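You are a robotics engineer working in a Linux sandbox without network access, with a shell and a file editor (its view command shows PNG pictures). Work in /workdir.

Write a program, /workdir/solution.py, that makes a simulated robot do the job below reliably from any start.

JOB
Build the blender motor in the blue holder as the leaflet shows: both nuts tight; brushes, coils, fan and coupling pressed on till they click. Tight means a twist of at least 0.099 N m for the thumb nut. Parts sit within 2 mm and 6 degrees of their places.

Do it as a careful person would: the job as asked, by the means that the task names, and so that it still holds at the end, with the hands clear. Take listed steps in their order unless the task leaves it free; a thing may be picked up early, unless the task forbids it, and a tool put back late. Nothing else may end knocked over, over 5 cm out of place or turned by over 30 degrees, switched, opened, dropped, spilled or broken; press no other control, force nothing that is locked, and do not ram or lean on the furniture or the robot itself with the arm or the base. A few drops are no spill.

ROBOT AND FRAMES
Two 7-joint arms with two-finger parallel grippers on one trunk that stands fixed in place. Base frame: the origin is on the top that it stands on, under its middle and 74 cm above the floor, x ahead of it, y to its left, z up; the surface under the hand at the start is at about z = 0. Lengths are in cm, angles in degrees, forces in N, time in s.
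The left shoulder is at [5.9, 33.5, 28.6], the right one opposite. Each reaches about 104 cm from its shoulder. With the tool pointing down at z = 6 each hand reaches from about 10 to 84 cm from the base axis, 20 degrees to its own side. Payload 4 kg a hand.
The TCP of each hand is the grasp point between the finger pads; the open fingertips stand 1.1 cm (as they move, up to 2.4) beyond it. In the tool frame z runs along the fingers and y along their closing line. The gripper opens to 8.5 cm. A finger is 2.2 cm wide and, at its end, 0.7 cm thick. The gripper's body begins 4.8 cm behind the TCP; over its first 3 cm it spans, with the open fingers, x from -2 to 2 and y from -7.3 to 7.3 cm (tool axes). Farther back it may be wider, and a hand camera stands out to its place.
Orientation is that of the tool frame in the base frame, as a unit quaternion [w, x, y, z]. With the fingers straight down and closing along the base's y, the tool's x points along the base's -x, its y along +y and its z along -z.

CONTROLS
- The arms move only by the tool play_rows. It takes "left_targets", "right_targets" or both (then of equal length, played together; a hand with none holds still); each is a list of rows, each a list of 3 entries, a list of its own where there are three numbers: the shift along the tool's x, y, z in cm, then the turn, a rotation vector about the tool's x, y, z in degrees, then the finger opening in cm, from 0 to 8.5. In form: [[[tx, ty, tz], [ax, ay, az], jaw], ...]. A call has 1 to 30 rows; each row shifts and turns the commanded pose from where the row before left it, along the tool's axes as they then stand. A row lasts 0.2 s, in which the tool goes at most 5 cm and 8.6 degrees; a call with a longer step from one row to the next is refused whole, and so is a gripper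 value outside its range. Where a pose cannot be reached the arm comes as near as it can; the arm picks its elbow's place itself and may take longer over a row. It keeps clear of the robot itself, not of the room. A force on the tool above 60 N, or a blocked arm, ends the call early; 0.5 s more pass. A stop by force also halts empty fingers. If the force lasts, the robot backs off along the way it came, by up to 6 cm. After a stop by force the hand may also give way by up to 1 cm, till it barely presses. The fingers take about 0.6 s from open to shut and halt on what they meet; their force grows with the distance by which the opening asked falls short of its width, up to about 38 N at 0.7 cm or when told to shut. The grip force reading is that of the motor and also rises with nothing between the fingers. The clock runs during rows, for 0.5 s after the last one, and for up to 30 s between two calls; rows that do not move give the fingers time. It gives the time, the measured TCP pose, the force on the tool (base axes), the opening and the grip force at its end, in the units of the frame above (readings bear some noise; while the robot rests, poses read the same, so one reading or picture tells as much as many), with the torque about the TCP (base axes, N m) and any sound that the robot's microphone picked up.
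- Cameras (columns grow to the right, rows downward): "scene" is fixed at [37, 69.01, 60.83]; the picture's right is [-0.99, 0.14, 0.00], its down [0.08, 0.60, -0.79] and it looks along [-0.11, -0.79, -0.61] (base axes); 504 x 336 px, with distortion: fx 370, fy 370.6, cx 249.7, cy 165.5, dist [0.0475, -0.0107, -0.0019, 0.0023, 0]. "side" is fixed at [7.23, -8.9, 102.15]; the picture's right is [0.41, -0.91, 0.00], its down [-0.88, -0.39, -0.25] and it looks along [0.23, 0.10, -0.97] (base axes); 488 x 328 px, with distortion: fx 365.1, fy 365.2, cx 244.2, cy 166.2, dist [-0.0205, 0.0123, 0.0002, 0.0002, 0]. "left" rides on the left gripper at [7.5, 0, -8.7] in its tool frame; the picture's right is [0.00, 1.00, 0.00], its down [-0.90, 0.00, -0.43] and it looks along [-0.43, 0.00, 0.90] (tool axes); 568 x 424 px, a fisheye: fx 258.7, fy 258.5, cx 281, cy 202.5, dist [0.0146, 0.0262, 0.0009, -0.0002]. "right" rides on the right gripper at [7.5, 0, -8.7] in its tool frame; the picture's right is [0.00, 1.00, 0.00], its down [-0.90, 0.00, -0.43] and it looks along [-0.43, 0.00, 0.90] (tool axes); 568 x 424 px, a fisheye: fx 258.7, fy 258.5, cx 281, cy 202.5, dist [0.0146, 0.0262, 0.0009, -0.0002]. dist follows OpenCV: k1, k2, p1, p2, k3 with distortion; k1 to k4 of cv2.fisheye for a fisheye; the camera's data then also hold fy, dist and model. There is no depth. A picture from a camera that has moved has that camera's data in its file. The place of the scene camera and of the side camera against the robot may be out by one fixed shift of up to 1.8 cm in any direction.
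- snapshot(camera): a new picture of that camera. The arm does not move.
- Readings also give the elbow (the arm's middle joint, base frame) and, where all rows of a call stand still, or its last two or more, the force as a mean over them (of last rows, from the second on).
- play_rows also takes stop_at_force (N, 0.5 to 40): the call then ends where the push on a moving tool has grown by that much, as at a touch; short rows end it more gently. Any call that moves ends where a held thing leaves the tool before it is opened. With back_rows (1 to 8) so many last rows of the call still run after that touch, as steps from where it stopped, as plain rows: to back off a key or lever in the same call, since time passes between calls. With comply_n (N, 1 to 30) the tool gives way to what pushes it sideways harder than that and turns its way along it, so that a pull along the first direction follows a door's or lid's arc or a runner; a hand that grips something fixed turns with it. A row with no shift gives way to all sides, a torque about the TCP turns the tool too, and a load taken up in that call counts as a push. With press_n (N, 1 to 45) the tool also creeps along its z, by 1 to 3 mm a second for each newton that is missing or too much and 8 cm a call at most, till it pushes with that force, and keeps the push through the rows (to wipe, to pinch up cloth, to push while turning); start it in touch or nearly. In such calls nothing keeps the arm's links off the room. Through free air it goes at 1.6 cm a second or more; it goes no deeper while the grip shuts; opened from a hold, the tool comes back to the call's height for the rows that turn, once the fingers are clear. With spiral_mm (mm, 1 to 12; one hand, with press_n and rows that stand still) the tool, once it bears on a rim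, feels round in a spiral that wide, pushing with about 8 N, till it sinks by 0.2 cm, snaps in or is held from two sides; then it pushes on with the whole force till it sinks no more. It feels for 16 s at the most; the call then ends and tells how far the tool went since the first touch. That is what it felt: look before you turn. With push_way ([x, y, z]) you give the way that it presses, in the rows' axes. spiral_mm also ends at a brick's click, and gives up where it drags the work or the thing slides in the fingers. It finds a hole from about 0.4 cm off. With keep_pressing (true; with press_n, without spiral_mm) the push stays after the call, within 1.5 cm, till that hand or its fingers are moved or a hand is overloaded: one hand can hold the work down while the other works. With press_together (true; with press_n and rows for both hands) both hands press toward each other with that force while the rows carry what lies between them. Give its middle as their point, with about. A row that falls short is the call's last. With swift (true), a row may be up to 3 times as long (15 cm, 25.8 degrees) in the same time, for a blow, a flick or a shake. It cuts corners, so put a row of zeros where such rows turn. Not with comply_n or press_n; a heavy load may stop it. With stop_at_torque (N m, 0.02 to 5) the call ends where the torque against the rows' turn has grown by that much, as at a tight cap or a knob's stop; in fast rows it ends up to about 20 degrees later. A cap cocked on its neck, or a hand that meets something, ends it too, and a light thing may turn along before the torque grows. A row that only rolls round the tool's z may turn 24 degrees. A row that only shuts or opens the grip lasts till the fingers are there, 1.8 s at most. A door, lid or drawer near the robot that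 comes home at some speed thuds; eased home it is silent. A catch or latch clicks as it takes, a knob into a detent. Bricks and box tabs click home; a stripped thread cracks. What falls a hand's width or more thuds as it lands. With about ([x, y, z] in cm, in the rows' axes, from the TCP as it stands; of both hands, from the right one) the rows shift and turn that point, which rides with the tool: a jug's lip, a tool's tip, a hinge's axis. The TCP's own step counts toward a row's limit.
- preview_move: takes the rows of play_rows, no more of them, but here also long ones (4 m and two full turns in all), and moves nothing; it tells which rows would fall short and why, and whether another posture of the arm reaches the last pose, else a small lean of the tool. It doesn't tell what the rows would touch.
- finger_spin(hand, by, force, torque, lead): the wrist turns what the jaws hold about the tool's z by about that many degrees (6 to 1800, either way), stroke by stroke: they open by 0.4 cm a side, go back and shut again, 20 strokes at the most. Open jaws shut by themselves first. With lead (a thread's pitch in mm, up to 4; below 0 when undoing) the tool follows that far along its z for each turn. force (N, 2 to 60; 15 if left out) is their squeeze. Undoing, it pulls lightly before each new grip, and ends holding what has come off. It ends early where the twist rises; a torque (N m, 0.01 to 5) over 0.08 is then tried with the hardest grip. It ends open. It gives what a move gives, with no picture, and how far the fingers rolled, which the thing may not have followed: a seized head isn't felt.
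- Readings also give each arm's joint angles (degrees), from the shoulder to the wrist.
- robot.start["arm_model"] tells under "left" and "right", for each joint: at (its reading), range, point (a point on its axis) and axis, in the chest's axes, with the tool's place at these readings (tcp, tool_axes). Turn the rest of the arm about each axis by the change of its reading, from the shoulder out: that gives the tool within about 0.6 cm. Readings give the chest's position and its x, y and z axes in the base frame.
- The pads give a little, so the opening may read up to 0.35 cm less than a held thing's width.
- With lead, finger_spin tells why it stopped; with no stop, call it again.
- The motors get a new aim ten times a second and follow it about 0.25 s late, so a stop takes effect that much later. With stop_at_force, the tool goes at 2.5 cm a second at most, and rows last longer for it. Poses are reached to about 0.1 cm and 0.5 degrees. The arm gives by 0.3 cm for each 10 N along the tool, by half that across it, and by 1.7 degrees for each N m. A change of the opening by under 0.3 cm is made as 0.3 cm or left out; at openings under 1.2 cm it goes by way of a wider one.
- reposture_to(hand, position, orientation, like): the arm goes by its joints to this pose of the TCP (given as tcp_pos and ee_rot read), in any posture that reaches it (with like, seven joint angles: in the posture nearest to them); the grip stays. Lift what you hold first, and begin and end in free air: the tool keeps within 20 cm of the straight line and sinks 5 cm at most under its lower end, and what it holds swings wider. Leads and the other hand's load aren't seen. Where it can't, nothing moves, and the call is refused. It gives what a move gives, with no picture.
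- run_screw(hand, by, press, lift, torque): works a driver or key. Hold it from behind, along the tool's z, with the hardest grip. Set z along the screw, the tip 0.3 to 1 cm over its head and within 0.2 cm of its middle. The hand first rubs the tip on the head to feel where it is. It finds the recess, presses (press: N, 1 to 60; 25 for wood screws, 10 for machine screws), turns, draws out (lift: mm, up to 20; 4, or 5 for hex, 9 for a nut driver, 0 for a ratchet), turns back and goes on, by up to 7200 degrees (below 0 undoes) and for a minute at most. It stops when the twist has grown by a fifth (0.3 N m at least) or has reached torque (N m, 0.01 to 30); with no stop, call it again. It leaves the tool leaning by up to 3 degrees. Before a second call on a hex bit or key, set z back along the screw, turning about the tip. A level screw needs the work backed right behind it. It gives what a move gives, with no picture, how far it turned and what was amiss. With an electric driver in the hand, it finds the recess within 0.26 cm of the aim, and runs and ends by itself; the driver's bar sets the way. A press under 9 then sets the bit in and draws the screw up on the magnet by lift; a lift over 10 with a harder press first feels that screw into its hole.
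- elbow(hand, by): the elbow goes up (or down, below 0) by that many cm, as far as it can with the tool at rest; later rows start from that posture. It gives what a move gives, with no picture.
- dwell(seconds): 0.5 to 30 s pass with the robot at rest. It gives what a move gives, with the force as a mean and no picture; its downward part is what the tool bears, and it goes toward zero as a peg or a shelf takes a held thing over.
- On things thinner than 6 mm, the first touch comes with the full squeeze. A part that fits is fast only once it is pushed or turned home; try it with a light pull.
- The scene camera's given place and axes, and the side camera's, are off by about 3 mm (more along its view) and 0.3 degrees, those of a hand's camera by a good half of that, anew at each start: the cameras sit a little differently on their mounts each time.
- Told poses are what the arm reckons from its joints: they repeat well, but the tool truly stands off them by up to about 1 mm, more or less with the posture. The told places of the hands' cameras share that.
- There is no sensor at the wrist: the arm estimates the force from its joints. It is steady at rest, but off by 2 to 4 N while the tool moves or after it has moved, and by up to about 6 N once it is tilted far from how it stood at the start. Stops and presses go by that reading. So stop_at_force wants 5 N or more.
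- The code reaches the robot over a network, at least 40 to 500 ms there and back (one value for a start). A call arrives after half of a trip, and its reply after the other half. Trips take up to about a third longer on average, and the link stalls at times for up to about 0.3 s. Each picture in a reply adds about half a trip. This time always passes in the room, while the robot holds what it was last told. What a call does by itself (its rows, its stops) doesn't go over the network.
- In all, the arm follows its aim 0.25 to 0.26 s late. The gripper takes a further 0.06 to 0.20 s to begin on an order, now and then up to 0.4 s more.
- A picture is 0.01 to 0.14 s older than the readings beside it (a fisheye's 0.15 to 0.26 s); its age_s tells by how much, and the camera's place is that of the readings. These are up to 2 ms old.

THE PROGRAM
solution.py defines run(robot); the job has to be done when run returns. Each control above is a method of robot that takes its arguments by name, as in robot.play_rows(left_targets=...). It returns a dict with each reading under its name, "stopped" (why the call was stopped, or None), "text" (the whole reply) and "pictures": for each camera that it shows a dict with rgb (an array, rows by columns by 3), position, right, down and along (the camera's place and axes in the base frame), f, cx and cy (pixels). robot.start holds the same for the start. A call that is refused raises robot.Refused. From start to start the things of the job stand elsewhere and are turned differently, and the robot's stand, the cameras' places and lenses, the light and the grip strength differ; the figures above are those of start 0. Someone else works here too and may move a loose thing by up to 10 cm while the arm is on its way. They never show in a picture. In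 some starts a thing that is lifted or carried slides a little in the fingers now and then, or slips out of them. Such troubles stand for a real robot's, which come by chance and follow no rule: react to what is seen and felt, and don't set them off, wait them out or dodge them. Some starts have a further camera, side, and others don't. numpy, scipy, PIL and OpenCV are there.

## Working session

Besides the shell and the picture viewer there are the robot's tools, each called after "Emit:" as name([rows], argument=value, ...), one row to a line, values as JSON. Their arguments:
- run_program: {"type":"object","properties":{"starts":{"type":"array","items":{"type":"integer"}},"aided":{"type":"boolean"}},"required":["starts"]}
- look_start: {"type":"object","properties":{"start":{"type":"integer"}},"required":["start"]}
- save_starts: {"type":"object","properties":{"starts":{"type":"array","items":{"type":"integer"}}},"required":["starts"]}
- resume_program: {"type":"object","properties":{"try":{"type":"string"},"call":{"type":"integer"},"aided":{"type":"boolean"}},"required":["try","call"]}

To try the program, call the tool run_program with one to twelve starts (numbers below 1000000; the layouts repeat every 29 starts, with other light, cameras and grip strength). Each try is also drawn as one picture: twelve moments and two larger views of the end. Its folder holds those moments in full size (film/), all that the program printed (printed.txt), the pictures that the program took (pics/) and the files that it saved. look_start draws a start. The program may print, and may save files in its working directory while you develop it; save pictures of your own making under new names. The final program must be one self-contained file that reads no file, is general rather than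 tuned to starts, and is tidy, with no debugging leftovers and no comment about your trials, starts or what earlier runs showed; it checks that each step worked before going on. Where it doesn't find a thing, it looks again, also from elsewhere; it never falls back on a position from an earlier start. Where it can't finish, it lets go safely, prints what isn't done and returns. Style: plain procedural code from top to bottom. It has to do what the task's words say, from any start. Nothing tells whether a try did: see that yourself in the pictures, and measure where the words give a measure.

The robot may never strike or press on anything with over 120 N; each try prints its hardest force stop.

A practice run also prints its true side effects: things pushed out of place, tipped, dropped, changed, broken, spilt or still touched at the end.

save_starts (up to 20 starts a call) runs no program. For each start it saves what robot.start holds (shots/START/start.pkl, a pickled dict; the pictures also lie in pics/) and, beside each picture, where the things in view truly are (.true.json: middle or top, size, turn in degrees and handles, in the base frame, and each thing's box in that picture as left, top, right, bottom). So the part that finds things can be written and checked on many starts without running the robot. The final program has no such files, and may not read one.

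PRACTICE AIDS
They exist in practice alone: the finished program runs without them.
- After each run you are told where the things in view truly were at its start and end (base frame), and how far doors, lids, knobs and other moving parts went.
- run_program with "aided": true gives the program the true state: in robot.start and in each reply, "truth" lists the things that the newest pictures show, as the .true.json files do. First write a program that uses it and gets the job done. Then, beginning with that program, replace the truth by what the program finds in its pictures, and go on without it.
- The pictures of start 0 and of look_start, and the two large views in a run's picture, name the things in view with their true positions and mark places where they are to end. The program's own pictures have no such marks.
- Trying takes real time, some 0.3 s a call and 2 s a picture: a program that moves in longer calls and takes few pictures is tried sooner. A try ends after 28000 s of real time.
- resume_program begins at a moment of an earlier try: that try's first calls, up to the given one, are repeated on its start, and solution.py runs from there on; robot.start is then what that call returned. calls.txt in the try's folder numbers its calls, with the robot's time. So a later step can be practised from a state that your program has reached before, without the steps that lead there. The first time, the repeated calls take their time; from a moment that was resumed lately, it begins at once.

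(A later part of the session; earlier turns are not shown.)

```bash
cd /workdir/dev; cat m6_find.py; cat /workdir/runs/052_start442/printed.txt | tail -60
```

```text
# ---------------------------------------------------------------- finding things by their colours

# For each material the mean and the spread of: log brightness, red over green, blue over green.
COLOURS = np.float32([
    [0, 0, 0, 9, 9, 9],                         # HOLE
    [-1.6, 0, 0.03, 0.42, 0.1, 0.08],           # DARK
    [-0.8, 0.18, -0.38, 0.45, 0.17, 0.13],      # BRASS
    [-0.95, 0.5, -0.3, 0.4, 0.2, 0.13],         # COPPER
    [-0.65, 0.5, 0.02, 0.4, 0.25, 0.05],        # RED
    [-0.8, 0.62, -0.18, 0.33, 0.22, 0.12],      # ORANGE
    [-0.95, 0.38, -0.13, 0.25, 0.12, 0.05],     # BROWN
    [-1.0, 0.02, -0.04, 0.35, 0.08, 0.07],      # IRON
    [-0.45, -0.01, 0.01, 0.35, 0.06, 0.04],     # STEEL
    [-0.15, 0, 0, 0.24, 0.035, 0.035],          # WHITE
    [-0.2, 0.02, -0.06, 0.27, 0.035, 0.035],    # CREAM
    [-0.65, -0.19, 0.25, 0.2, 0.05, 0.06],      # BLUE
    [-0.5, -0.47, 0.25, 0.24, 0.08, 0.06],      # SKY
    [-0.72, -0.28, -0.17, 0.27, 0.07, 0.05],    # MAT
])
MIRRORING = np.float32([-1.65, -0.38, 0.24, 0.3, 0.1, 0.06])       # DARK, where it mirrors the blue tray
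MAT_COLOUR = np.float32([0.39, 0.55, 0.455])
BENCH = np.array([[-6, -62], [106, 62]])      # the part of the bench that is searched


def mat_colour(view):
    """The colour of the green mat in a view, which tells its exposure and its colour cast."""
    pixels = np.stack(np.meshgrid(np.arange(20, 548, 6), np.arange(4, 270, 6)), -1).reshape(-1, 2)
    eye, ways, colours = view['pose'][:3, 3], rays(view, pixels), sample(view['image'], pixels)
    spots = eye + ways * eye[2] / np.maximum(-ways[:, 2:], 1e-3)
    green = (colours[:, 1] > 1.15 * colours[:, 0]) & (colours[:, 1] > 1.03 * colours[:, 2]) & (colours[:, 1] > 0.15)
    middle_of_bench = (np.abs(spots[:, :2] - [50, 0]) < [50, 30]).all(1)
    usable = green & middle_of_bench if (green & middle_of_bench).sum() > 40 else green
    return np.median(colours[usable], 0) if usable.any() else MAT_COLOUR


def suitability(view):
    """How well each pixel suits each material, from 0 to 1 for the likeliest."""
    if 'suitability' not in view:
        red, green, blue = np.moveaxis(view['image'] * (MAT_COLOUR / mat_colour(view)), 2, 0)
        grey = (red + green + blue) / 3
        traits = np.stack([np.log(grey + 0.03), (red - green) / (grey + 0.1), (blue - green) / (grey + 0.1)], -1)
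        odds = np.stack([(1 + (((traits - row[:3]) / row[3:]) ** 2).sum(-1) / 6) ** -2.25 / row[3:].prod() ** 0.5
                         for row in (*COLOURS, MIRRORING)])
        odds[DARK] = np.maximum(odds[DARK], odds[-1])
        view['suitability'] = np.rint(255 * odds[:-1] / odds.max(0)).astype(np.uint8)
    return view['suitability'] / np.float32(255)


def cover(view, things, materials=range(14)):
    """The pixels that the things' prisms of these materials cover, with a small margin."""
    mask = np.zeros(view['image'].shape[:2], np.uint8)
    for thing in things:
        for prism, rim in zip(thing['shape']['solids'], thing['shape']['rims']):
            pixels = project(view, apply(thing['pose'], rim))
            pixels = pixels[np.linalg.norm(pixels - view['centre'], axis=1) < 1.35 * view['focal'][0]]
            if prism[8] in materials and len(pixels):
                cv2.fillConvexPoly(mask, cv2.convexHull(np.rint(pixels).astype(np.int32)), 1)
    return cv2.dilate(mask, np.ones((3, 3), np.uint8)) > 0


def unblocked(view, things=()):
    """1 for the pixels that show neither the hand, nor these things, nor the picture's dark corners."""
    rows, columns = np.indices(view['image'].shape[:2])
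    mask = np.hypot(columns - view['centre'][0], rows - view['centre'][1]) < 1.05 * view['focal'][0]
    mask &= ~cover(view, view['hand'] + list(things))
    mask[[0, 1, -2, -1]] = False
    return mask.astype(np.float32)


def bench_grid(cell, height):
    xs, ys = (np.arange(low, high, cell, dtype=np.float32) for low, high in BENCH.T)
    return np.stack(np.meshgrid(xs, ys, [height], indexing='ij'), -1)[:, :, 0]


def mean_over_views(views, maps, points):
    """The mean of the maps' values at points. A map holds a weight in its last channel; nearer views count more."""
    total = 0
    for view, values in zip(views, maps):
        seen = sample(values, project(view, points))
        nearness = np.minimum(45 ** 2 / ((points - view['pose'][:3, 3]) ** 2).sum(-1, keepdims=True), 1.5)
        weight = np.maximum(seen[..., -1:], 0) * nearness
        total = total + np.concatenate([seen[..., :-1] * weight, weight], -1)
    return total[..., :-1] / (total[..., -1:] + 0.3)


def pattern(kind, lean):
    """What a fixture with its contents shows from above: groups of points, each with a height, a material and a weight."""
    random, groups = np.random.default_rng(0), []
    pieces = [(kind, lean, 1.0)] + [(name, shift(*place), 0.4 / len(CONTENTS[kind]) ** 0.5) for name, *place in CONTENTS[kind]]
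    for name, pose, weight in pieces:
        tops = SHAPES[name]['faces'][SHAPES[name]['faces'][:, 5] > 0.5]
        tops = tops[random.permutation(len(tops))[:int(120 * weight)]]
        groups += [(apply(pose, top[:3]), int(top[6]), weight / len(tops)) for top in tops]
    half = SHAPES[kind]['half'] + 1.0
    border = apply(lean, outline(box(half[0], half[1], 0, 0, MAT)[0], half[0] / 8)[0])
    return groups + [(point, MAT, 1 / len(border)) for point in border]


def find_fixture(kind, views):
    """The place on the bench where a fixture matches the views best, and how well its edges fit there."""
    cell, margin, lean = 0.6, 50, LEANING if kind == 'leaflet' else np.eye(4)
    points, layers = pattern(kind, lean), {}
    keys = [(round(point[2]) if point[2] < 3 else 3 * round(point[2] / 3), material) for point, material, _ in points]
    for material in {material for _, material in keys}:
        maps = [np.dstack([suitability(view)[material], view['unblocked']]) for view in views]
        for key in {key for key in keys if key[1] == material}:
            layers[key] = np.pad(mean_over_views(views, maps, bench_grid(cell, key[0]))[..., 0].astype(np.float32), margin)
    grid, options = bench_grid(cell, 0), []
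    for yaw in range(0, 360, 4):
        score, steps = 0, np.rint(apply(turn(Z, yaw), [point for point, _, _ in points]) / cell).astype(int) + margin
        for (i, j, _), key, (_, _, weight) in zip(steps, keys, points):
            score += weight * layers[key][i:i + grid.shape[0], j:j + grid.shape[1]]
        options.append((score.max(), yaw, frame(grid.reshape(-1, 3)[score.argmax()]) @ turn(Z, yaw) @ lean))
    # The colours tell about where it stands and which way round; the edges decide between the turns near that.
    likeliest = max(options)[1]
    fits = [fit(SHAPES[kind], pose, views, [0.4, 0.4, 0, 0, 0, 2], world['things'])
            for _, yaw, pose in options if abs(wrap(yaw - likeliest)) < 25]
    pose, quality = max(fits, key=lambda option: option[1])  #dbg
    log('fixture', kind, max(options)[0], likeliest, '->', (pose @ inverse(lean))[:3, 3], heading(pose[:3, 0]), 'q', quality, np.array([q for _, q in fits]))  #dbg
    return max(fits, key=lambda option: option[1])


def evidence(view, things):
    """For each material, by how much it explains each pixel better than the mat and the things do: from -1 to 1."""
    covers = np.array([cover(view, things, [material]) for material in range(len(COLOURS))])
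    covers[MAT] = ~minimum_filter(covers.any(0), 9)
    values = suitability(view)
    values -= (values * covers).max(0)
    values[WHITE, covers[STEEL]] = np.minimum(values[WHITE, covers[STEEL]], 0)      # steel may glare white
    # On the white tray a pale part has no colour of its own, and shows only by its edges.
    bare = cover(view, [new_thing('tray floor', world['white tray']['pose'])]) & ~maximum_filter(covers[DARK:WHITE].any(0), 3)
    grey = cv2.GaussianBlur(view['image'].mean(2), (0, 0), 0.8)
    detail = (maximum_filter(grey, 5) - minimum_filter(grey, 5)) / (maximum_filter(grey, 5) + 0.05)
    values[STEEL, bare] = values[WHITE, bare] = np.clip(8 * detail[bare] - 0.5, -0.5, 1)
    return values * view['unblocked']


def likely_spots(kind, views):
    """The spots where the views show something of this kind's colours that no known thing explains, the clearest first."""
    cell, things = 0.3, standing()
    materials = np.unique(SHAPES[kind]['solids'][:, 8]).astype(int)
    maps = [np.dstack([evidence(view, things)[materials].max(0), view['unblocked']]) for view in views]
    grids = np.array([bench_grid(cell, height) for height in (0.6, 1.2, 1.9)])
    relief = np.zeros(grids.shape[1:3], np.float32)
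    for part in [thing for thing in things if thing['kind'] in BROAD]:
        points = apply(part['pose'], part['shape']['faces'][:, :3])
        cells = np.clip((points[:, :2] - BENCH[0]) / cell + 0.5, 0, np.array(relief.shape) - 1).astype(int)
        np.maximum.at(relief, tuple(cells.T), points[:, 2])
    grids[..., 2] += relief
    size = max(0.3, 0.3 * SHAPES[kind]['reach']) / cell
    layers = [mean_over_views(views, maps, grid)[..., 0] for grid in grids]
    scores = np.array([cv2.GaussianBlur(layer, (0, 0), size) - cv2.GaussianBlur(layer, (0, 0), 4 * size) for layer in layers])
    peaks = (scores == maximum_filter(scores, (5, 7, 7))) & (scores > 0.3)
    spots, scores = grids[peaks], scores[peaks]
    free = np.all([gap_to(thing, spots) > 0.3 for thing in things if thing['kind'] in BULKY], 0)
    return [spots[index] for index in np.argsort(-scores) if free[index]]


@lru_cache(None)
def facets(kind):
    """Some points on a part's faces, their materials, directions all round, and how much each point shows in each direction."""
    shape, random = SHAPES[kind], np.random.default_rng(0)
    rows = shape['faces'][random.permutation(len(shape['faces']))[:240]]
    height, yaw = np.linspace(-0.99, 0.99, 100), 2.4 * np.arange(100)
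    ways = np.column_stack([np.sqrt(1 - height ** 2) * np.cos(yaw), np.sqrt(1 - height ** 2) * np.sin(yaw), height])
    itself = [new_thing(kind, np.eye(4))]
    shown = np.array([np.maximum(rows[:, 3:6] @ way, 0) * ~hidden(rows[:, :3], 50 * way, itself) for way in ways])
    return rows[:, :3].astype(np.float32), rows[:, 6].astype(int), ways, shown / shown.sum(1).mean()


def colour_match(kind, poses, views, maps, things=()):
    """How well the views' evidence speaks for a part at each of the poses, where the things don't hide it: from about -1 to 1."""
    (points, materials, ways, shown), total = facets(kind), 0
    spread = points @ poses[:, :3, :3].transpose(0, 2, 1) + poses[:, None, :3, 3]
    for view, values in zip(views, maps):
        eye = view['pose'][:3, 3]
        weights = shown[(((eye - spread.mean(1))[:, None] @ poses[:, :3, :3])[:, 0] @ ways.T).argmax(1)]
        if things:
            weights = weights * ~hidden(spread.reshape(-1, 3), eye, things).reshape(weights.shape)
        pixels = np.clip(np.rint(project(view, spread)), 0, np.array(values.shape[:0:-1]) - 1).astype(int)
        total += (values[materials, pixels[..., 1], pixels[..., 0]] * weights).sum(1)
    return total / len(views)


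def shows(thing, pose, quality, views):
    """Whether a thing is at a pose where its edges match this well. If that is only fair, a part's colours have a say."""
    if thing['kind'] not in GRIPS or not SEEN < quality < SURE:
        return quality > SEEN
    things = standing(thing)
    match = colour_match(thing['kind'], pose[None], views, [evidence(view, things) for view in views], things)[0]  #dbg
    log('   colours', thing['kind'], quality, match)  #dbg
    return colour_match(thing['kind'], pose[None], views, [evidence(view, things) for view in views], things)[0] > -0.45


def floor_height(spot, things):
    """The height of what a part at this spot would rest on."""
    column = spot * [1, 1, 0] + np.arange(0.01, spot[2] + 0.5, 0.02)[:, None] * Z
    filled = np.min([gap_to(thing, column) for thing in things], 0) < 0
    return column[filled, 2].max(initial=-0.01) + 0.01


def laid_down(kind, attitude):
    """The pose in an attitude at which a part rests on the mat with its middle over the origin."""
    return frame(-apply(attitude, SHAPES[kind]['middle']) * [1, 1, 0] - Z * lowest(new_thing(kind, attitude))) @ attitude


def best_match(kind, attitude, spot, views, maps, resting):
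    """The pose near a spot at which a part's colours match best: resting in this attitude, or free and only about in it."""
    shape, random, floor = SHAPES[kind], np.random.default_rng(0), floor_height(spot, standing())
    centres = spot + 0.3 * shape['reach'] * random.normal(size=(900, 3))
    turns = Rotation.from_rotvec(random.uniform(-np.pi, np.pi, (900, 1)) * Z)
    for spread in (1, 0.7, 0.5, 0.35, 0.25, 0.15):
        poses = np.tile(np.eye(4), (len(centres), 1, 1))
        poses[:, :3, :3] = turns.as_matrix() @ attitude[:3, :3]
        poses[:, :3, 3] = centres - poses[:, :3, :3] @ shape['middle']
        if resting:
            poses[:, 2, 3] = floor - lowest(new_thing(kind, attitude))
        scores = colour_match(kind, poses, views, maps) + 0.25 * turns.apply(Z)[:, 2]
        parents = np.repeat(np.argsort(-scores)[:15], 20)
        noise = spread * random.normal(size=(300, 6)) * [1, 1, 1, not resting, not resting, 1]
        noise[::20] = 0
        centres = centres[parents] + 0.15 * shape['reach'] * noise[:, :3]
        turns = Rotation.from_rotvec(0.3 * noise[:, 3:]) * turns[parents]
    return poses[scores.argmax()]


def outline_match(kind, attitude, spot, views, radius):
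    """The pose within a radius of a spot, resting in this attitude, at which the views show most of a part's upper edges."""
    cell, edges, up = 0.1, SHAPES[kind]['edges'], attitude[2, :3]
    edges = edges[(np.abs(edges[:, 6:9] @ up) <= edges[:, 9]) & ~hidden(edges[:, :3], 50 * up, [new_thing(kind, np.eye(4))])]
    resting = shift(z=floor_height(spot, standing())) @ laid_down(kind, attitude)
    level, margin, count = apply(resting, edges[:, :3])[:, 2].mean(), 60, int(radius / cell)
    steps = cell * np.arange(-count - margin, count + margin + 1)
    grid = np.stack(np.meshgrid(spot[0] + steps, spot[1] + steps, [level], indexing='ij'), -1)[:, :, 0]
    fields, best = [], (-np.inf, None)
    for view in views:
        slope_x, slope_y = np.gradient(cv2.GaussianBlur(sample(view['image'].mean(2), project(view, grid)), (0, 0), 0.8))
        weight = sample(view['unblocked'], project(view, grid)) / (slope_x ** 2 + slope_y ** 2 + 0.012 ** 2)
        fields.append(np.dstack([slope_y ** 2 - slope_x ** 2, -2 * slope_x * slope_y]) * weight[..., None])
    for yaw in range(0, 360, 4):
        pose, score = turn(Z, yaw) @ resting, 0
        points, tangents = apply(pose, edges[:, :3]) - level * Z, edges[:, 3:6] @ pose[:3, :3].T
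        for view, field in zip(views, fields):
            ray = view['pose'][:3, 3] - [spot[0], spot[1], level]
            stencil = np.zeros((2 * margin + 1, 2 * margin + 1, 2), np.float32)
            cells = np.clip(np.rint((points - points[:, 2:] * ray / ray[2]) / cell), -margin, margin).astype(int) + margin
            x, y, _ = unit(tangents - tangents[:, 2:] * ray / ray[2]).T
            np.add.at(stencil, (cells[:, 0], cells[:, 1]), np.column_stack([x ** 2 - y ** 2, 2 * x * y]))
            score += cv2.matchTemplate(field, stencil, cv2.TM_CCORR)
        if score.max() > best[0]:
            best = score.max(), shift(*spot[:2] + cell * (np.array(np.unravel_index(score.argmax(), score.shape)) - count)) @ pose
    log('outline', kind, up, best[0] / len(edges) / len(views), best[1][:3, 3], heading(best[1][:3, 0]))  #dbg
    return best[1]


def at_rest(kind, pose, things):
    """The pose made level, and set on the floor, if it nearly is. A round part that lies is rolled till its y axis is level."""
    centre = frame(apply(pose, SHAPES[kind]['middle']))
    if kind in EITHER_WAY_UP and pose[2, 2] < 0:
        pose = centre @ turn(pose[:3, 0], 180) @ inverse(centre) @ pose
    up = pose[2, :3]
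    if kind not in TWO_FOLD and abs(up[2]) < 0.97:
        pose = pose @ turn(Z, heading(up))
    nearest = pose[:3, np.abs(pose[2, :3]).argmax()] * np.sign(pose[2, np.abs(pose[2, :3]).argmax()])
    if angle(nearest, Z) > min(11.5, 17 / SHAPES[kind]['reach']):
        return pose
    pose = centre @ turn(unit(np.cross(nearest, Z)), angle(nearest, Z)) @ inverse(centre) @ pose
    drop = lowest(new_thing(kind, pose)) - floor_height(centre[:3, 3], things)
    return shift(z=-drop) @ pose if abs(drop) < 0.15 else pose


def over_goal(part):
    """Whether a part was last seen over the place to which it was being taken."""
    return part is not None and 'goal' in part and np.linalg.norm((part['goal'] - part['pose'])[:2, 3]) < 1.5


def candidates(kinds, spot, views, maps, guess):
    """Rough poses of parts near a spot, each after its kind and before the slack for fitting it and a bonus for being likely."""
    for height in (-0.5, 0, 0.5, 1) if over_goal(guess) else ():
        yield guess['kind'], shift(z=height) @ guess['goal'], [0.12, 0.12, 0.2, 2, 2, 3], 0.12
    for kind in kinds:
        for attitude in ATTITUDES[kind]:
            if kind in ('plate', 'bridge'):
                roughly = apply(outline_match(kind, attitude, spot, views, 2.5), SHAPES[kind]['middle'])
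                pose = outline_match(kind, attitude, np.append(roughly[:2], spot[2]), views, 0.6)
            else:
                pose = best_match(kind, attitude, spot, views, maps, True)
            yield kind, pose, [0.15, 0.15, 0.05, 0, 0, 6], 0
        for attitude in ATTITUDES[kind] + [turn(axis, 40) for axis in (X, Y, unit(X + Y), unit(X - Y)) if kind in BROAD]:
            yield kind, best_match(kind, attitude, spot, views, maps, False), [0.1] * 3 + [4] * 3, -0.05


def mistaken(part, views):
    """Whether a pose that looks much like a part's own matches the views clearly better. If so, the part is given that pose."""
    centre, slack = frame(part['shape']['middle']), [0.05, 0.05, 0.05, 0, 0, 5]
    fits = [fit(part['shape'], part['pose'] @ centre @ spin @ inverse(centre), views, slack, standing(part), 4)
            for spin in [np.eye(4)] + LOOK_ALIKES.get(part['kind'], [])]
    fits = [(pose, quality - 0.5 * abs(clearance({**part, 'pose': pose}, standing(part)))) for pose, quality in fits]
    pose, quality = max(fits, key=lambda option: option[1])
    if len(fits) > 1: log('alike', part['kind'], fits[0][1], max(q for _, q in fits[1:]))  #dbg
    if quality > fits[0][1] + 0.04:
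        part['pose'] = at_rest(part['kind'], pose, standing(part))
    return quality > fits[0][1] + 0.04


def judge(kind, pose, slack, bonus, views, maps):
    """Fits a candidate to the views: its score, the part, and whether it has room and its edges and colours show."""
    shape, things = SHAPES[kind], standing()
    pose, _ = fit(shape, pose, views, slack, things, 6)
    pose, quality = fit(shape, at_rest(kind, pose, things), views, [0.05, 0.05, 0, 0, 0, 2], things, 3)
    part, match = new_thing(kind, pose), colour_match(kind, pose[None], views, maps, things)[0]
    room = clearance(part, things)
    score = 0.5 * min(match, 0.6) + quality - 0.5 * abs(room) + 0.015 * shape['reach'] + bonus
    log('   ?', kind, bonus, np.round(pose[2, :3], 2), middle(part), 'match', match, 'q', quality, score)  #dbg
    part['dbg'] = match, quality, score  #dbg
    # In the motor a part's colours tell less, because the same ones are all round it.
    return score, part, room > -0.4 and quality > SEEN and match > (-0.25 if bonus > 0 else 0.015)


def recognise(kinds, spot, views, guess=None):
    """The part of one of these kinds that close views show at a spot, or None. A part guessed to be there is tried too."""
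    things, best, part = standing(), 0.4, None
    if guess is not None:
        pose, quality = fit(guess['shape'], guess['pose'], views, usual_slack(guess), things)
        log('   ? guess', guess['kind'], quality)  #dbg
        if shows(guess, pose, quality, views):
            best, part = quality + 0.22, {**guess, 'pose': pose}
            part['dbg'] = 9, quality, best  #dbg
    maps = [evidence(view, things) for view in views]
    for view, values in zip(views, maps):
        eye, pixels = view['pose'][:3, 3], np.argwhere(view['unblocked'].T)
        pixels = pixels[np.linalg.norm(pixels - project(view, spot), axis=1) < 45]
        ways = rays(view, pixels)
        behind = hidden(eye + ways * (eye[2] - spot[2]) / np.maximum(-ways[:, 2:], 0.1), eye, things)
        values[:, pixels[behind, 1], pixels[behind, 0]] = 0
    options = [judge(*candidate, views, maps) for candidate in candidates(kinds, spot, views, maps, guess)]
    # The likeliest are fitted again with more freedom, since a part may lean on something.
    for score, found, _ in sorted(options, key=lambda option: -option[0])[:2]:
        for share in (1, 0.8, 0.5):
            options.append(judge(found['kind'], found['pose'], share * np.repeat([0.25, 6], 3), -0.05, views, maps))
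            if options[-1][0] > score:
                score, found, _ = options[-1]
    for score, found, believable in options:
        if believable and score > best:
            best, part = score, found
    if part is not None:
        mistaken(part, views)
        part['score'] = best
        if guess is not None and part['kind'] == guess['kind'] and distance(part['pose'], guess['pose']) < 0.4:
            return {**guess, **part}
    return part


Trying again, because the rotor slipped out.
Trying again, because the brush slipped out.
Trying again, because the coil did not go in.
Trying again, because the coupling is not where it was.
Trying again, because the fingers did not get hold of the coupling.
Trying again, because the fingers did not get hold of the coupling.
Trying again, because the fingers did not get hold of the coupling.
Trying again, because the fingers did not get hold of the coupling.
Trying again, because the fingers did not get hold of the coupling.
Not done: the fingers did not get hold of the coupling; the coupling is not fitted
```

```bash
cd /workdir/dev; ls; grep -n "tray\|stand'" m3_parts.py m5_arm.py m7_grasp.py m2_shapes.py | cut -c1-220; sed -n '/^CONTENTS/,/^}/p' m3_parts.py; grep -n "^BULKY\|^SEEN\|^SURE\|^BROAD" m*.py; sed -n '/^def forget/,/^$/p;/^def standing/,/^$/p;/^def loose/,/^$/p;/^def look/,/^$/p' m*.py; cat m4_fit.py; ls -t /tmp/*.py | head -5
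```

```text
all.py
an.py
b1.py
b2.py
b3.py
b4.py
b5.py
b6.py
b7.py
b8.py
ba.py
br.sh
c1.py
c10.py
c2.py
c3.py
c4.py
c5.py
c6.py
c7.py
c8.py
c9.py
d_log.py
dbg.py
e1.py
e2.py
e3.py
e4.py
e5.py
ends.py
ex1.py
ex2.py
ex3.py
ex4.py
ex5.py
ex6.py
f.sh
f1.py
f2.py
f3.py
f4.py
f5.py
f6.py
f7.py
fin.sh
g.sh
k.sh
k1.py
kin0.py
leaf.py
lg.sh
lib0.py
lint.py
m1_geom.py
m2_shapes.py
m3_parts.py
m4_fit.py
m5_arm.py
m6_find.py
m7_grasp.py
m8_look.py
m9_job.py
mk.sh
mount11.npy
p1.py
p2.py
p3.py
r1.py
r2.py
r3.py
r4.py
rs.sh
s.sh
sub.py
t1.py
t10.py
t11.py
t12.py
t13.py
t2.py
t3.py
t4.py
t5.py
t6.py
t7.py
t8.py
t9.py
v.py
x1.py
x2.py
x_drag.py
x_drop.py
x_res.py
m3_parts.py:10:def tray(material):
m3_parts.py:11:    """A tray with walls that lean outward."""
m3_parts.py:25:    'stand': make_shape(box(10.44, 2.2, 0, 1.9, CREAM, radius=0.25) + bore(0.43, bottom=0.7)
m3_parts.py:27:    'blue tray': make_shape(tray(SKY), 0.4),
m3_parts.py:28:    'white tray': make_shape(tray(WHITE) + disc(1.92, 0.3, 1.1, STEEL, 5, -4.75, sharp=False), 0.4),
m3_parts.py:29:    'tray floor': make_shape(box(9.8, 9.2, 0, 0.4, WHITE), 0.8),
m3_parts.py:61:    'blue tray': [(kind, x, y, 0.4) for y, kinds in BLUE_ROWS.items() for x, kind in zip((-6.45, 0, 6.45), kinds)],
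m3_parts.py:62:    'white tray': [('stator', -5, -4.75, 0.4), ('plate', 5, -4.75, 1.1), ('bridge', -5, 4.75, 0.4), ('fan', 5, 4.75, 0.4)],
m3_parts.py:63:    'stand': [('rotor', 0, 0, 0.7)],
m5_arm.py:224:        astray = reply['stopped'] or distance(tool(hand), pose) > 0.5
m5_arm.py:225:        world['aim'][hand] = tool(hand) if astray else pose
m5_arm.py:226:        if astray:
m7_grasp.py:162:        return list(world['stand']['pose'] @ shift(*CONTENTS['stand'][0][1:]) @ twins('rotor'))
CONTENTS = {
    'leaflet': [],
    'blue tray': [(kind, x, y, 0.4) for y, kinds in BLUE_ROWS.items() for x, kind in zip((-6.45, 0, 6.45), kinds)],
    'white tray': [('stator', -5, -4.75, 0.4), ('plate', 5, -4.75, 1.1), ('bridge', -5, 4.75, 0.4), ('fan', 5, 4.75, 0.4)],
    'stand': [('rotor', 0, 0, 0.7)],
    'holder': [],
}
m3_parts.py:83:BROAD = ('stator', 'plate', 'bridge', 'fan')       # the parts on which another can lie
m3_parts.py:93:BULKY = ('trunk', 'leaflet', 'backdrop')
m4_fit.py:4:SEEN = 0.38         # the share of a thing's edges that must match for it to count as seen
m4_fit.py:5:SURE = 0.56         # the same, where nothing else speaks for it
def standing(*but):
    """The things that are not in a hand."""
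    left_out = list(but) + list(world['held'].values())
    return [thing for thing in world['things'] if not any(thing is other for other in left_out)]

def loose(*but):
    """The parts that are neither in a hand nor in the motor."""
    return [thing for thing in standing(*but) if thing['kind'] in GRIPS and 'place' not in thing]

def forget(part):
    """Notes that a part is no longer where it was."""
    log('forget', part['kind'], middle(part))  #dbg
    world['things'] = [thing for thing in world['things'] if thing is not part]
    world['lost'].append(part)
    world['inspected'] = [spot for spot in world['inspected'] if np.linalg.norm(spot - middle(part)) > 3]

def look(hand):
    """A view from the hand's camera."""
    reply = world['robot'].snapshot(camera=hand)
    LAST_TRUTH[0] = reply.get('truth', [])  #dbg
    picture = reply['pictures'][hand]
    view = {'image': picture['rgb'].astype(np.float32) / 255, 'pose': tool(hand) @ world['mount'][hand],
            'focal': np.array([picture['f'], picture['fy']]), 'centre': np.array([picture['cx'], picture['cy']]),
            'dist': picture['dist'], 'tool': tool(hand), 'opening': opening(hand), 'hand': [hand_at(tool(hand), opening(hand))]}
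    view['unblocked'] = unblocked(view, [thing for thing in standing() if thing['kind'] == 'leaflet'])
    log_view(hand, view)  #dbg
    return view

# ---------------------------------------------------------------- fitting a shape's edges to pictures

GAMMA = 2.2
SEEN = 0.38         # the share of a thing's edges that must match for it to count as seen
SURE = 0.56         # the same, where nothing else speaks for it


def middle(thing):
    return apply(thing['pose'], thing['shape']['middle'])


def hidden(points, eye, things):
    """Which points lie behind one of the things, seen from eye."""
    result = np.zeros(len(points), bool)
    ways, lengths = unit(eye - points), np.linalg.norm(eye - points, axis=1)
    for thing in things:
        if thing.get('kind') == 'backdrop':
            continue
        shape, offset, to_local = thing['shape'], middle(thing) - points, inverse(thing['pose'])
        along = np.maximum((offset * ways).sum(1), 0)
        index = np.flatnonzero(~result & (np.linalg.norm(offset - along[:, None] * ways, axis=1) < shape['reach']))
        gone, end = np.maximum(along - shape['reach'], 0.06), np.minimum(along + shape['reach'], lengths - 3)
        while len(index):
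            room = gap(shape, apply(to_local, points[index] + gone[index, None] * ways[index]))
            result[index] = room < -0.012
            gone[index] += np.maximum(room, np.minimum(0.06 + 0.15 * gone[index], 0.25))
            index = index[~result[index] & (gone[index] < end[index])]
    return result


def in_picture(view, points):
    pixels = project(view, points)
    height, width = view['image'].shape[:2]
    inside = (pixels > 4).all(-1) & (pixels < [width - 5, height - 5]).all(-1)
    return inside & (np.linalg.norm(pixels - view['centre'], axis=-1) < 1.05 * view['focal'][0])


def visible_edges(shape, pose, view, others):
    """The shape's edge points that the view shows."""
    eye = view['pose'][:3, 3]
    edges = shape['edges']
    facing = (unit(apply(inverse(pose), eye) - edges[:, :3]) * edges[:, 6:9]).sum(1)
    edges = edges[np.abs(facing) <= edges[:, 9]]
    points = apply(pose, edges[:, :3])
    keep = in_picture(view, points) & (np.abs((unit(eye - points) * (edges[:, 3:6] @ pose[:3, :3].T)).sum(1)) < 0.95)
    keep[keep] = ~hidden(points[keep], eye, [{'shape': shape, 'pose': pose}] + others + view['hand'])
    return edges[keep]


def edge_profiles(view, points, tangents, reach):
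    """Pixels and normals of edge points, and how steeply the picture changes across them, every half pixel."""
    pixels = project(view, points)
    along = unit(project(view, points + 0.02 * tangents) - pixels)
    normals = along[:, ::-1] * [1, -1]
    offsets = np.arange(-reach - 1, reach + 1.01, 0.5)[:, None, None] * normals[:, None, None]
    lines = pixels[:, None, None] + offsets + np.array([[-0.8], [0], [0.8]]) * along[:, None, None]
    light = (np.maximum(sample(view['image'], lines), 0) ** GAMMA).mean(2)
    steepness = np.linalg.norm(light[:, 2:] - light[:, :-2], axis=-1)
    return pixels, normals, steepness / (GAMMA * (light.mean((1, 2))[:, None] + 0.01) ** (1 - 1 / GAMMA))


def nearest_steps(profiles):
    """For each profile the offset in pixels of its likeliest step, and how clear that is."""
    before, here, after = profiles[:, :-2], profiles[:, 1:-1], profiles[:, 2:]
    offsets = (np.arange(here.shape[1]) - here.shape[1] // 2) / 2
    merit = np.where((here >= before) & (here > after), np.sqrt(here) * np.exp(-(offsets / offsets[-1]) ** 2), 0)
    pick = np.arange(len(profiles)), merit.argmax(1)
    bend = np.minimum(before[pick] - 2 * here[pick] + after[pick], -1e-6)
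    offsets = offsets[pick[1]] + np.clip(0.25 * (before[pick] - after[pick]) / bend, -0.25, 0.25)
    return offsets, (merit[pick] > 0) * here[pick] ** 2 / (here[pick] ** 2 + 0.025 ** 2)


def best_trial(slopes, profiles, slack):
    """Of many small moves, the one that puts most edge points on steps."""
    stride, centre = len(slopes) // 500 + 1, profiles.shape[1] // 2
    slopes, profiles = slopes[::stride], profiles[::stride]
    peaks = np.pad((profiles / (maximum_filter1d(profiles, 7) + 0.025)) ** 2, ((0, 0), (1, 1)))
    random, step = np.random.default_rng(0), np.zeros((1, 6))
    for spread in (1.3, 0.5, 0.2):
        trials = np.concatenate([step, np.repeat(step, 1500 // len(step), 0) + spread * slack * random.normal(size=(1500, 6))])
        columns = np.clip(np.rint(2 * trials @ slopes.T).astype(int) + centre + 1, 0, 2 * centre + 2)
        scores = peaks[np.arange(len(peaks)), columns].mean(1) - 0.004 * ((trials / slack) ** 2).sum(1)
        step = trials[np.argsort(-scores)[:10]]
    return step[0]


def fit(shape, pose, views, slack, others=(), reach=8, axes=np.eye(3)):
    """Moves the shape till its edges lie on those in the views. Returns the pose and the share of edges that match.

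    slack tells how far it is expected to be off, along the given axes and then round them; reach is the same in pixels.
    """
    slack = np.concatenate([slack[:3], np.radians(slack[3:])]) + 1e-5
    pivot, start, total = apply(pose, shape['middle']), pose, np.zeros(6)
    for stage, reach in enumerate((reach, 2, 1.5, 1.5)):
        if stage < 2:
            seen = [(view, visible_edges(shape, pose, view, list(others))) for view in views]
            seen = [(view, edges) for view, edges in seen if len(edges) > 8]
            if not seen:
                return start, 0.0
        slopes, profiles = [], []
        for view, edges in seen:
            points = apply(pose, edges[:, :3])
            pixels, normals, profile = edge_profiles(view, points, edges[:, 3:6] @ pose[:3, :3].T, reach)
            gradient = np.stack([((project(view, points + 1e-3 * axis) - pixels) * normals).sum(1) for axis in axes.T], 1) * 1e3
            slopes.append(np.hstack([gradient, np.cross((points - pivot) @ axes, gradient)]))
            profiles.append(profile)
        slopes, profiles = np.concatenate(slopes), np.concatenate(profiles)
        if stage == 0:
            step = best_trial(slopes, profiles, slack)
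        else:
            (offsets, clear), step = nearest_steps(profiles), np.zeros(6)
            for scale in reach * np.array([0.6, 0.4, 0.3, 0.3]):
                weighted = slopes.T * clear / (1 + ((offsets - slopes @ step) / scale) ** 2) ** 2
                step = np.linalg.solve(weighted @ slopes + np.diag(slack ** -2), weighted @ offsets - total / slack ** 2)
        total += step
        pose = frame(pivot + axes @ total[:3]) @ turn(axes @ total[3:], np.degrees(1)) @ frame(-pivot) @ start
    return pose, np.mean(clear * np.exp(-((offsets - slopes @ step) / 0.8) ** 2))


/tmp/crop2.py
/tmp/crop.py
/tmp/solution_051.py
/tmp/final.py
/tmp/res.py
```

```bash
cd /workdir/dev; for f in $(ls -t /tmp/*.py | head -2); do echo "## $f"; head -50 $f; done; ls /workdir/runs/052_start442/ ; ls /workdir/runs/052_start442/pics | grep png | sort -n | tail -32 | tr '\n' ' '; tail -5 /workdir/runs/052_start442/calls.txt | cut -c1-200
```

```text
## /tmp/crop2.py
import sys,glob,json,cv2,numpy as np
def last(run,n):
    out=[]
    for f in sorted(glob.glob(run+'/pics/*.png'),key=lambda f:int(f.split('/')[-1].split('_')[0]))[-n:]:
        d=json.load(open(f[:-4]+'.json')); a=cv2.resize(cv2.imread(f)[:340,84:484],(320,272),interpolation=cv2.INTER_AREA)
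        print(f.split('/')[-1],np.round(d['position'],1),np.round(d['along'],2))
        cv2.putText(a,f.split('/')[-1][:-4],(2,14),0,0.5,(0,255,255),1); out.append(a)
    return out
A=last('052_start442',10)+last('052_start449',10)
cv2.imwrite('/tmp/v.png',np.vstack([np.hstack(A[i:i+5]) for i in range(0,len(A),5)]))
## /tmp/crop.py
import sys,glob,json,cv2,numpy as np
def crops(run,P,n,half=40):
    out=[]
    for f in sorted(glob.glob(run+'/pics/*.png'))[-n:]:
        d=json.load(open(f[:-4]+'.json')); im=cv2.imread(f)
        v=np.array(P)-d['position']; c=np.array([v@d['right'],v@d['down'],v@d['along']])
        th=np.arctan2(np.hypot(*c[:2]),c[2]); u=np.array([d['cx'],d['cy']])+d['f']*th*c[:2]/np.hypot(*c[:2])
        a=cv2.resize(cv2.getRectSubPix(im,(2*half*3//2,2*half*3//2),tuple(map(float,u))),(240,240),interpolation=cv2.INTER_CUBIC)
        cv2.putText(a,f.split('/')[-1][:-4],(2,14),0,0.45,(0,255,255),1); out.append(a)
    return out
A=crops('052_start442',[14.8,10.1,1.4],12)+crops('052_start449',[45.7,5.8,1.5],12)
cv2.imwrite('/tmp/v.png',np.vstack([np.hstack(A[i:i+6]) for i in range(0,len(A),6)]))
calls.txt
film
film.png
pics
printed.txt
solution.py
1452_left.png 1458_left.png 1468_right.png 1471_right.png 1474_right.png 1483_right.png 1485_right.png 1495_right.png 1498_right.png 1501_right.png 1509_right.png 1511_right.png 1520_right.png 1523_right.png 1526_right.png 1541_left.png 1543_left.png 1560_right.png 1563_right.png 1566_right.png 1578_left.png 1580_left.png 1595_right.png 1598_right.png 1601_right.png 1611_right.png 1613_right.png 1623_right.png 1626_right.png 1629_right.png 1637_right.png 1639_right.png 1572 3143.5 s reposture_to
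1573 3146.8 s reposture_to
1574 3150.2 s reposture_to
1575 3152.9 s reposture_to
1576 3155.6 s reposture_to
```

```bash
cd /workdir/dev; cat d_log.py | head -70; sed -n 1,32p m3_parts.py; sed -n 52,62p m3_parts.py; cat mk.sh fin.sh; cat /workdir/runs/052_start442/pics/1629_right.json; ls /workdir/runs/052_start442/pics | grep png | sort -n | tr '\n' ' ' | sed 's/.png//g' | cut -c1-3000; sed -n '/^def hand_at/,/^$/p;/^def camera_pose/,/^$/p;/^def new_thing/,/^$/p;/^def gap_to/,/^$/p' m*.py
```

```text
import pickle, time, builtins
np.set_printoptions(precision=2, suppress=True, linewidth=200)
LOG = open('log.txt', 'w')
VIEWS = []
def log(*a): builtins.print(*[round(float(x), 3) if isinstance(x, (float, np.floating)) else x for x in a], file=LOG, flush=True)
CALLS = [0]
def log_act(control, arguments, reply):
    CALLS[0] += 1
    LAST_TRUTH[0] = reply.get('truth', [])
    hand = arguments.get('hand') or ('left' if 'left_targets' in arguments else 'right')
    extra = {k: (np.round(v, 2).tolist() if isinstance(v, (list, float)) else v) for k, v in arguments.items() if not k.endswith('_targets') and k not in ('hand', 'position', 'orientation', 'like')}
    rows = arguments.get(hand + '_targets', [])
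    notes = [l for l in reply['text'].split('\n') if l and 'joints allow' not in l and not l.startswith('stops so far') and not any(l.startswith(k) for k in ('clock', 'left_', 'right_', 'chest'))]
    log('   .', CALLS[0], 't%.0f' % reply['clock'], control[:4], hand[0], len(rows), extra or '', np.array(reply[hand + '_tcp_pos']), 'F', np.round(reply[hand + '_ft_force'], 0), 'w', reply[hand + '_gripper_width'], reply[hand + '_finger_force'],
        np.round(reply[hand + '_joint angles']).astype(int) if control == 'reposture_to' else '', reply['stopped'] or '', ' | '.join(notes))
def log_view(hand, view):
    CALLS[0] += 1
    view['id'] = len(VIEWS)
    VIEWS.append(view['id'])
    v = {k: view[k] for k in ('pose', 'focal', 'centre', 'dist', 'tool', 'id')}
    v['rgb'] = (view['image'] * 255).round().astype(np.uint8); v['opening'] = opening(hand); v['side'] = hand
    v['things'] = [(t['kind'], t['pose']) for t in world['things']]
    with open('views.pkl', 'ab') as f: pickle.dump(v, f)
    log('   . view', view['id'], hand)
def things_from_truth(T):
    names = {'wound stator': 'stator', 'wound rotor': 'rotor', 'brush plate': 'plate', 'bridge bracket': 'bridge', 'shaft bearing': 'bearing', 'long spacer': 'long spacer', 'short spacer': 'short spacer', 'thumb nut': 'nut', 'carbon brush': 'brush', 'choke coil': 'coil'}
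    out = []
    for t in T:
        k = names[t['name']]
        pose = frame(t['centre']) @ turn(Z, t['yaw']) @ turn(Y, t['tilt']) @ frame(-SHAPES[k]['middle'])
        if t['tilt'] == 0: pose[2, 3] = t['foot_top_z'][0]
        out.append(new_thing(k, pose))
    return out


def save(kind, place):
    d = {k: v for k, v in world.items() if k not in ('robot', 'reading')}
    shapes = [(t, t.pop('shape')) for t in world['things'] + world['lost']]
    pickle.dump((d, kind, place, len(VIEWS)), open('world%d.pkl' % CALLS[0], 'wb'))
    for t, shape in shapes: t['shape'] = shape


def restore(robot, fn):
    d, kind, place, _ = pickle.load(open(fn, 'rb'))
    world.update(d, robot=robot, reading=robot.start)
    for t in world['things'] + world['lost']: t['shape'] = SHAPES[t['kind']]
    CALLS[0] = int(fn.split('world')[-1][:-4])
    return kind, place


def log_inspect(kinds, spot, views):
    with open('inspect.pkl', 'ab') as f: pickle.dump((kinds, spot, [v['id'] for v in views], [(t['kind'], t['pose']) for t in standing()]), f)


def true_of(part, T):
    T = [t for t in T if part['kind'].split()[-1] in t['name']]
    return min(T, key=lambda t: np.linalg.norm(t['centre'] - middle(part))) if T else None


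def log_truth(part):
    t = true_of(part, LAST_TRUTH[0])
    u = [u for u in LAST_TRUTH[0] if u['name'] == {'brush': 'brush plate', 'coil': 'bridge bracket'}.get(part['kind'], 'wound stator') and t and np.linalg.norm(np.subtract(u['centre'], t['centre'])[:2]) < 4]
    if t: log('truth', t['name'], 'off', t['centre'] - middle(part), 'tilt', t['tilt'], 'yaw', t['yaw'], 'z', t['foot_top_z'], *(('| host', np.subtract(t['centre'], u[0]['centre']) @ world['holder']['pose'][:3, :3], 'tilt', u[0]['tilt'], u[0]['foot_top_z']) if u else ()))


def log_grip(hand, view, pose, quality):
    part, axes = world['held'][hand], view['tool'][:3, :3]
    old = view['tool'] @ part['in hand']; m = part['shape']['middle']
    wide, q = fit(part['shape'], old, [view], [0.25, 0.03, 0.25, 0.3, 4, 0.3], standing(), 12, axes)
    t = true_of(part, LAST_TRUTH[0])
STUD = 2.25         # the studs stand this far either side of the motor's axis, along its x
SLOT = 1.85         # the brushes' slots, along its y
SOCKET = 2.15       # the coils' holes, along its y


def bore(radius, x=0.0, y=0.0, bottom=-1.0):
    return disc(radius, bottom, 20, HOLE, x, y)


def tray(material):
    """A tray with walls that lean outward."""
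    prisms = box(10.98, 10.41, 0, 0.4, material)
    for out, half, bottom, top, sharp in ((11.0, 0.25, 0.3, 1.5, False), (11.17, 0.36, 1.5, 1.62, True)):
        prisms += both(box(half, out - 0.57 + half, bottom, top, material, x=out, sharp=sharp)
                       + box(out + half, half, bottom, top, material, y=out - 0.57, sharp=sharp))
    return prisms


SHAPES = {
    'holder': make_shape(box(6.12, 3.76, 0, 0.6, STEEL) + box(4.57, 3.77, 0, 1.1, BLUE, radius=0.3)
                         + disc(2.39, 0.7, 1.1, STEEL) + both(disc(0.63, 0.7, 1.1, STEEL, STUD))
                         + disc(1.38, 1.0, 1.65, STEEL, sharp=False)
                         + disc(1.09, 1.1, 9, HOLE, sharp=False) + disc(0.5, 0.7, 9, HOLE, sharp=False)
                         + both(disc(0.24, 1.0, 9.0, IRON, STUD) + disc(0.255, 9.0, 9.75, WHITE, STUD)), 0.15),
    'stand': make_shape(box(10.44, 2.2, 0, 1.9, CREAM, radius=0.25) + bore(0.43, bottom=0.7)
                        + sum((box(0.28, 0.43, 1.2, 9, HOLE, -x) + bore(0.27, x, bottom=1.2) for x in (4.77, 8.75)), []), 0.2),
    'blue tray': make_shape(tray(SKY), 0.4),
    'white tray': make_shape(tray(WHITE) + disc(1.92, 0.3, 1.1, STEEL, 5, -4.75, sharp=False), 0.4),
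    'tray floor': make_shape(box(9.8, 9.2, 0, 0.4, WHITE), 0.8),
    'leaflet': make_shape(box(21, 14.85, -0.4, 0, CREAM), 0.8),
    'backdrop': make_shape(box(110, 40, 0, 26, WHITE, y=63) + box(110, 35, 0, 42, WHITE, y=68), 3.0),
    'trunk': make_shape(disc(4.8, 0, 4.2, WHITE) + disc(3.0, 4, 12, DARK) + box(9.8, 2.6, 7.4, 10.1, DARK, -1.2, radius=2)
                      + sum((box(2.2, 0.05, 0, 0.98, DARK, yaw=yaw) for yaw in range(0, 180, 30)), [])),
    'coupling': make_shape(disc(1.0, 0, 1.05, ORANGE) + disc(0.85, 0.5, 1.83, ORANGE, sharp=False) + disc(0.32, -1, 1.0, HOLE)),
}

# What stands in each fixture, and where.
BLUE_ROWS = {-6.15: ('bearing', 'long spacer', 'short spacer'), 0: ('bearing', 'long spacer', 'short spacer'),
             6.15: ('nut', 'nut', 'coupling')}
CONTENTS = {
    'leaflet': [],
    'blue tray': [(kind, x, y, 0.4) for y, kinds in BLUE_ROWS.items() for x, kind in zip((-6.45, 0, 6.45), kinds)],
    'white tray': [('stator', -5, -4.75, 0.4), ('plate', 5, -4.75, 1.1), ('bridge', -5, 4.75, 0.4), ('fan', 5, 4.75, 0.4)],
#!/bin/bash
# usage: mk.sh extra files...
cd /workdir/dev; cat m1_geom.py m2_shapes.py m3_parts.py m4_fit.py m5_arm.py $(ls m[6-9]_*.py 2>/dev/null) d_log.py "$@" > ../solution.py; python3 -m py_compile ../solution.py
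#!/bin/bash
cd /workdir/dev; cat m[1-9]_*.py | grep -v '#dbg$' | python3 -c "import sys; print(sys.stdin.read().rstrip())" > /tmp/final.py; python3 -m py_compile /tmp/final.py && cp /tmp/final.py ../solution.py
{"position": [8.96, 17.57, 16.28], "right": [0.0022, 1.0, -0.0004], "down": [0.9031, -0.0018, 0.4295], "along": [0.4295, -0.0013, -0.9031], "f": 258.7, "cx": 281.0, "cy": 202.5, "fy": 258.5, "dist": [0.0146, 0.0262, 0.0009, -0.0002], "model": "fisheye", "age_s": 0.179}000_left 000_right 000_scene 000_side 019_left 023_left 027_left 029_left 043_right 046_right 051_right 053_right 058_right 064_right 070_right 076_right 081_right 085_right 097_left 100_left 104_left 117_right 123_right 129_right 137_right 140_right 143_right 152_right 155_right 163_right 166_right 180_left 184_left 191_left 194_left 208_right 210_right 213_right 220_right 222_right 230_right 233_right 241_right 243_right 246_right 254_right 256_right 263_right 266_right 278_left 280_left 283_left 292_left 294_left 301_left 304_left 318_right 320_right 324_right 331_right 333_right 340_right 343_right 352_right 354_right 357_right 365_right 367_right 375_right 378_right 392_left 395_left 398_left 408_left 413_left 419_left 427_left 430_left 433_left 441_left 444_left 451_left 453_left 458_left 460_left 463_left 473_left 477_left 484_left 487_left 502_right 504_right 507_right 519_right 522_right 528_right 531_right 537_right 539_right 542_right 551_right 554_right 562_right 565_right 577_right 580_right 587_right 589_right 592_right 601_right 603_right 610_right 612_right 625_left 627_left 630_left 648_left 651_left 654_left 659_left 661_left 664_left 674_left 677_left 685_left 688_left 697_left 700_left 720_right 722_right 725_right 735_right 738_right 745_right 748_right 757_right 759_right 762_right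 770_right 772_right 778_right 780_right 787_right 789_right 795_right 797_right 810_left 812_left 815_left 823_left 825_left 831_left 833_left 840_left 842_left 922_left 924_left 932_left 934_left 937_left 946_left 948_left 954_left 956_left 968_right 970_right 1049_right 1051_right 1063_left 1065_left 1068_left 1076_left 1078_left 1084_left 1086_left 1098_right 1100_right 1103_right 1115_right 1118_right 1124_right 1126_right 1140_left 1142_left 1145_left 1153_left 1155_left 1177_right 1179_right 1182_right 1193_right 1195_right 1201_right 1203_right 1215_left 1217_left 1220_left 1231_left 1233_left 1239_left 1241_left 1250_left 1252_left 1255_left 1265_left 1267_left 1273_left 1275_left 1287_left 1289_left 1336_left 1338_left 1344_left 1346_left 1351_left 1353_left 1356_left 1367_left 1369_left 1389_right 1391_right 1394_right 1401_right 1403_right 1409_right 1411_right 1429_left 1431_left 1437_left 1440_left 1443_left 1449_left 1452_left 1458_left 1468_right 1471_right 1474_right 1483_right 1485_right 1495_right 1498_right 1501_right 1509_right 1511_right 1520_right 1523_right 1526_right 1541_left 1543_left 1560_right 1563_right 1566_right 1578_left 1580_left 1595_right 1598_right 1601_right 1611_right 1613_right 1623_right 1626_right 1629_right 1637_right 1639_right 
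def camera_pose(picture):
    axes = np.array([picture['right'], picture['down'], picture['along']], float).T
    return frame(picture['position'], Rotation.from_matrix(axes).as_matrix())

def new_thing(kind, pose):
    return {'kind': kind, 'shape': SHAPES[kind], 'pose': pose}

def hand_at(pose, width):
    return {'shape': gripper(round(width, 1)), 'pose': pose @ GRIPPER_AXES}

def gap_to(thing, points):
    """Signed distance of base-frame points from a thing."""
    return gap(thing['shape'], apply(inverse(thing['pose']), points))
```

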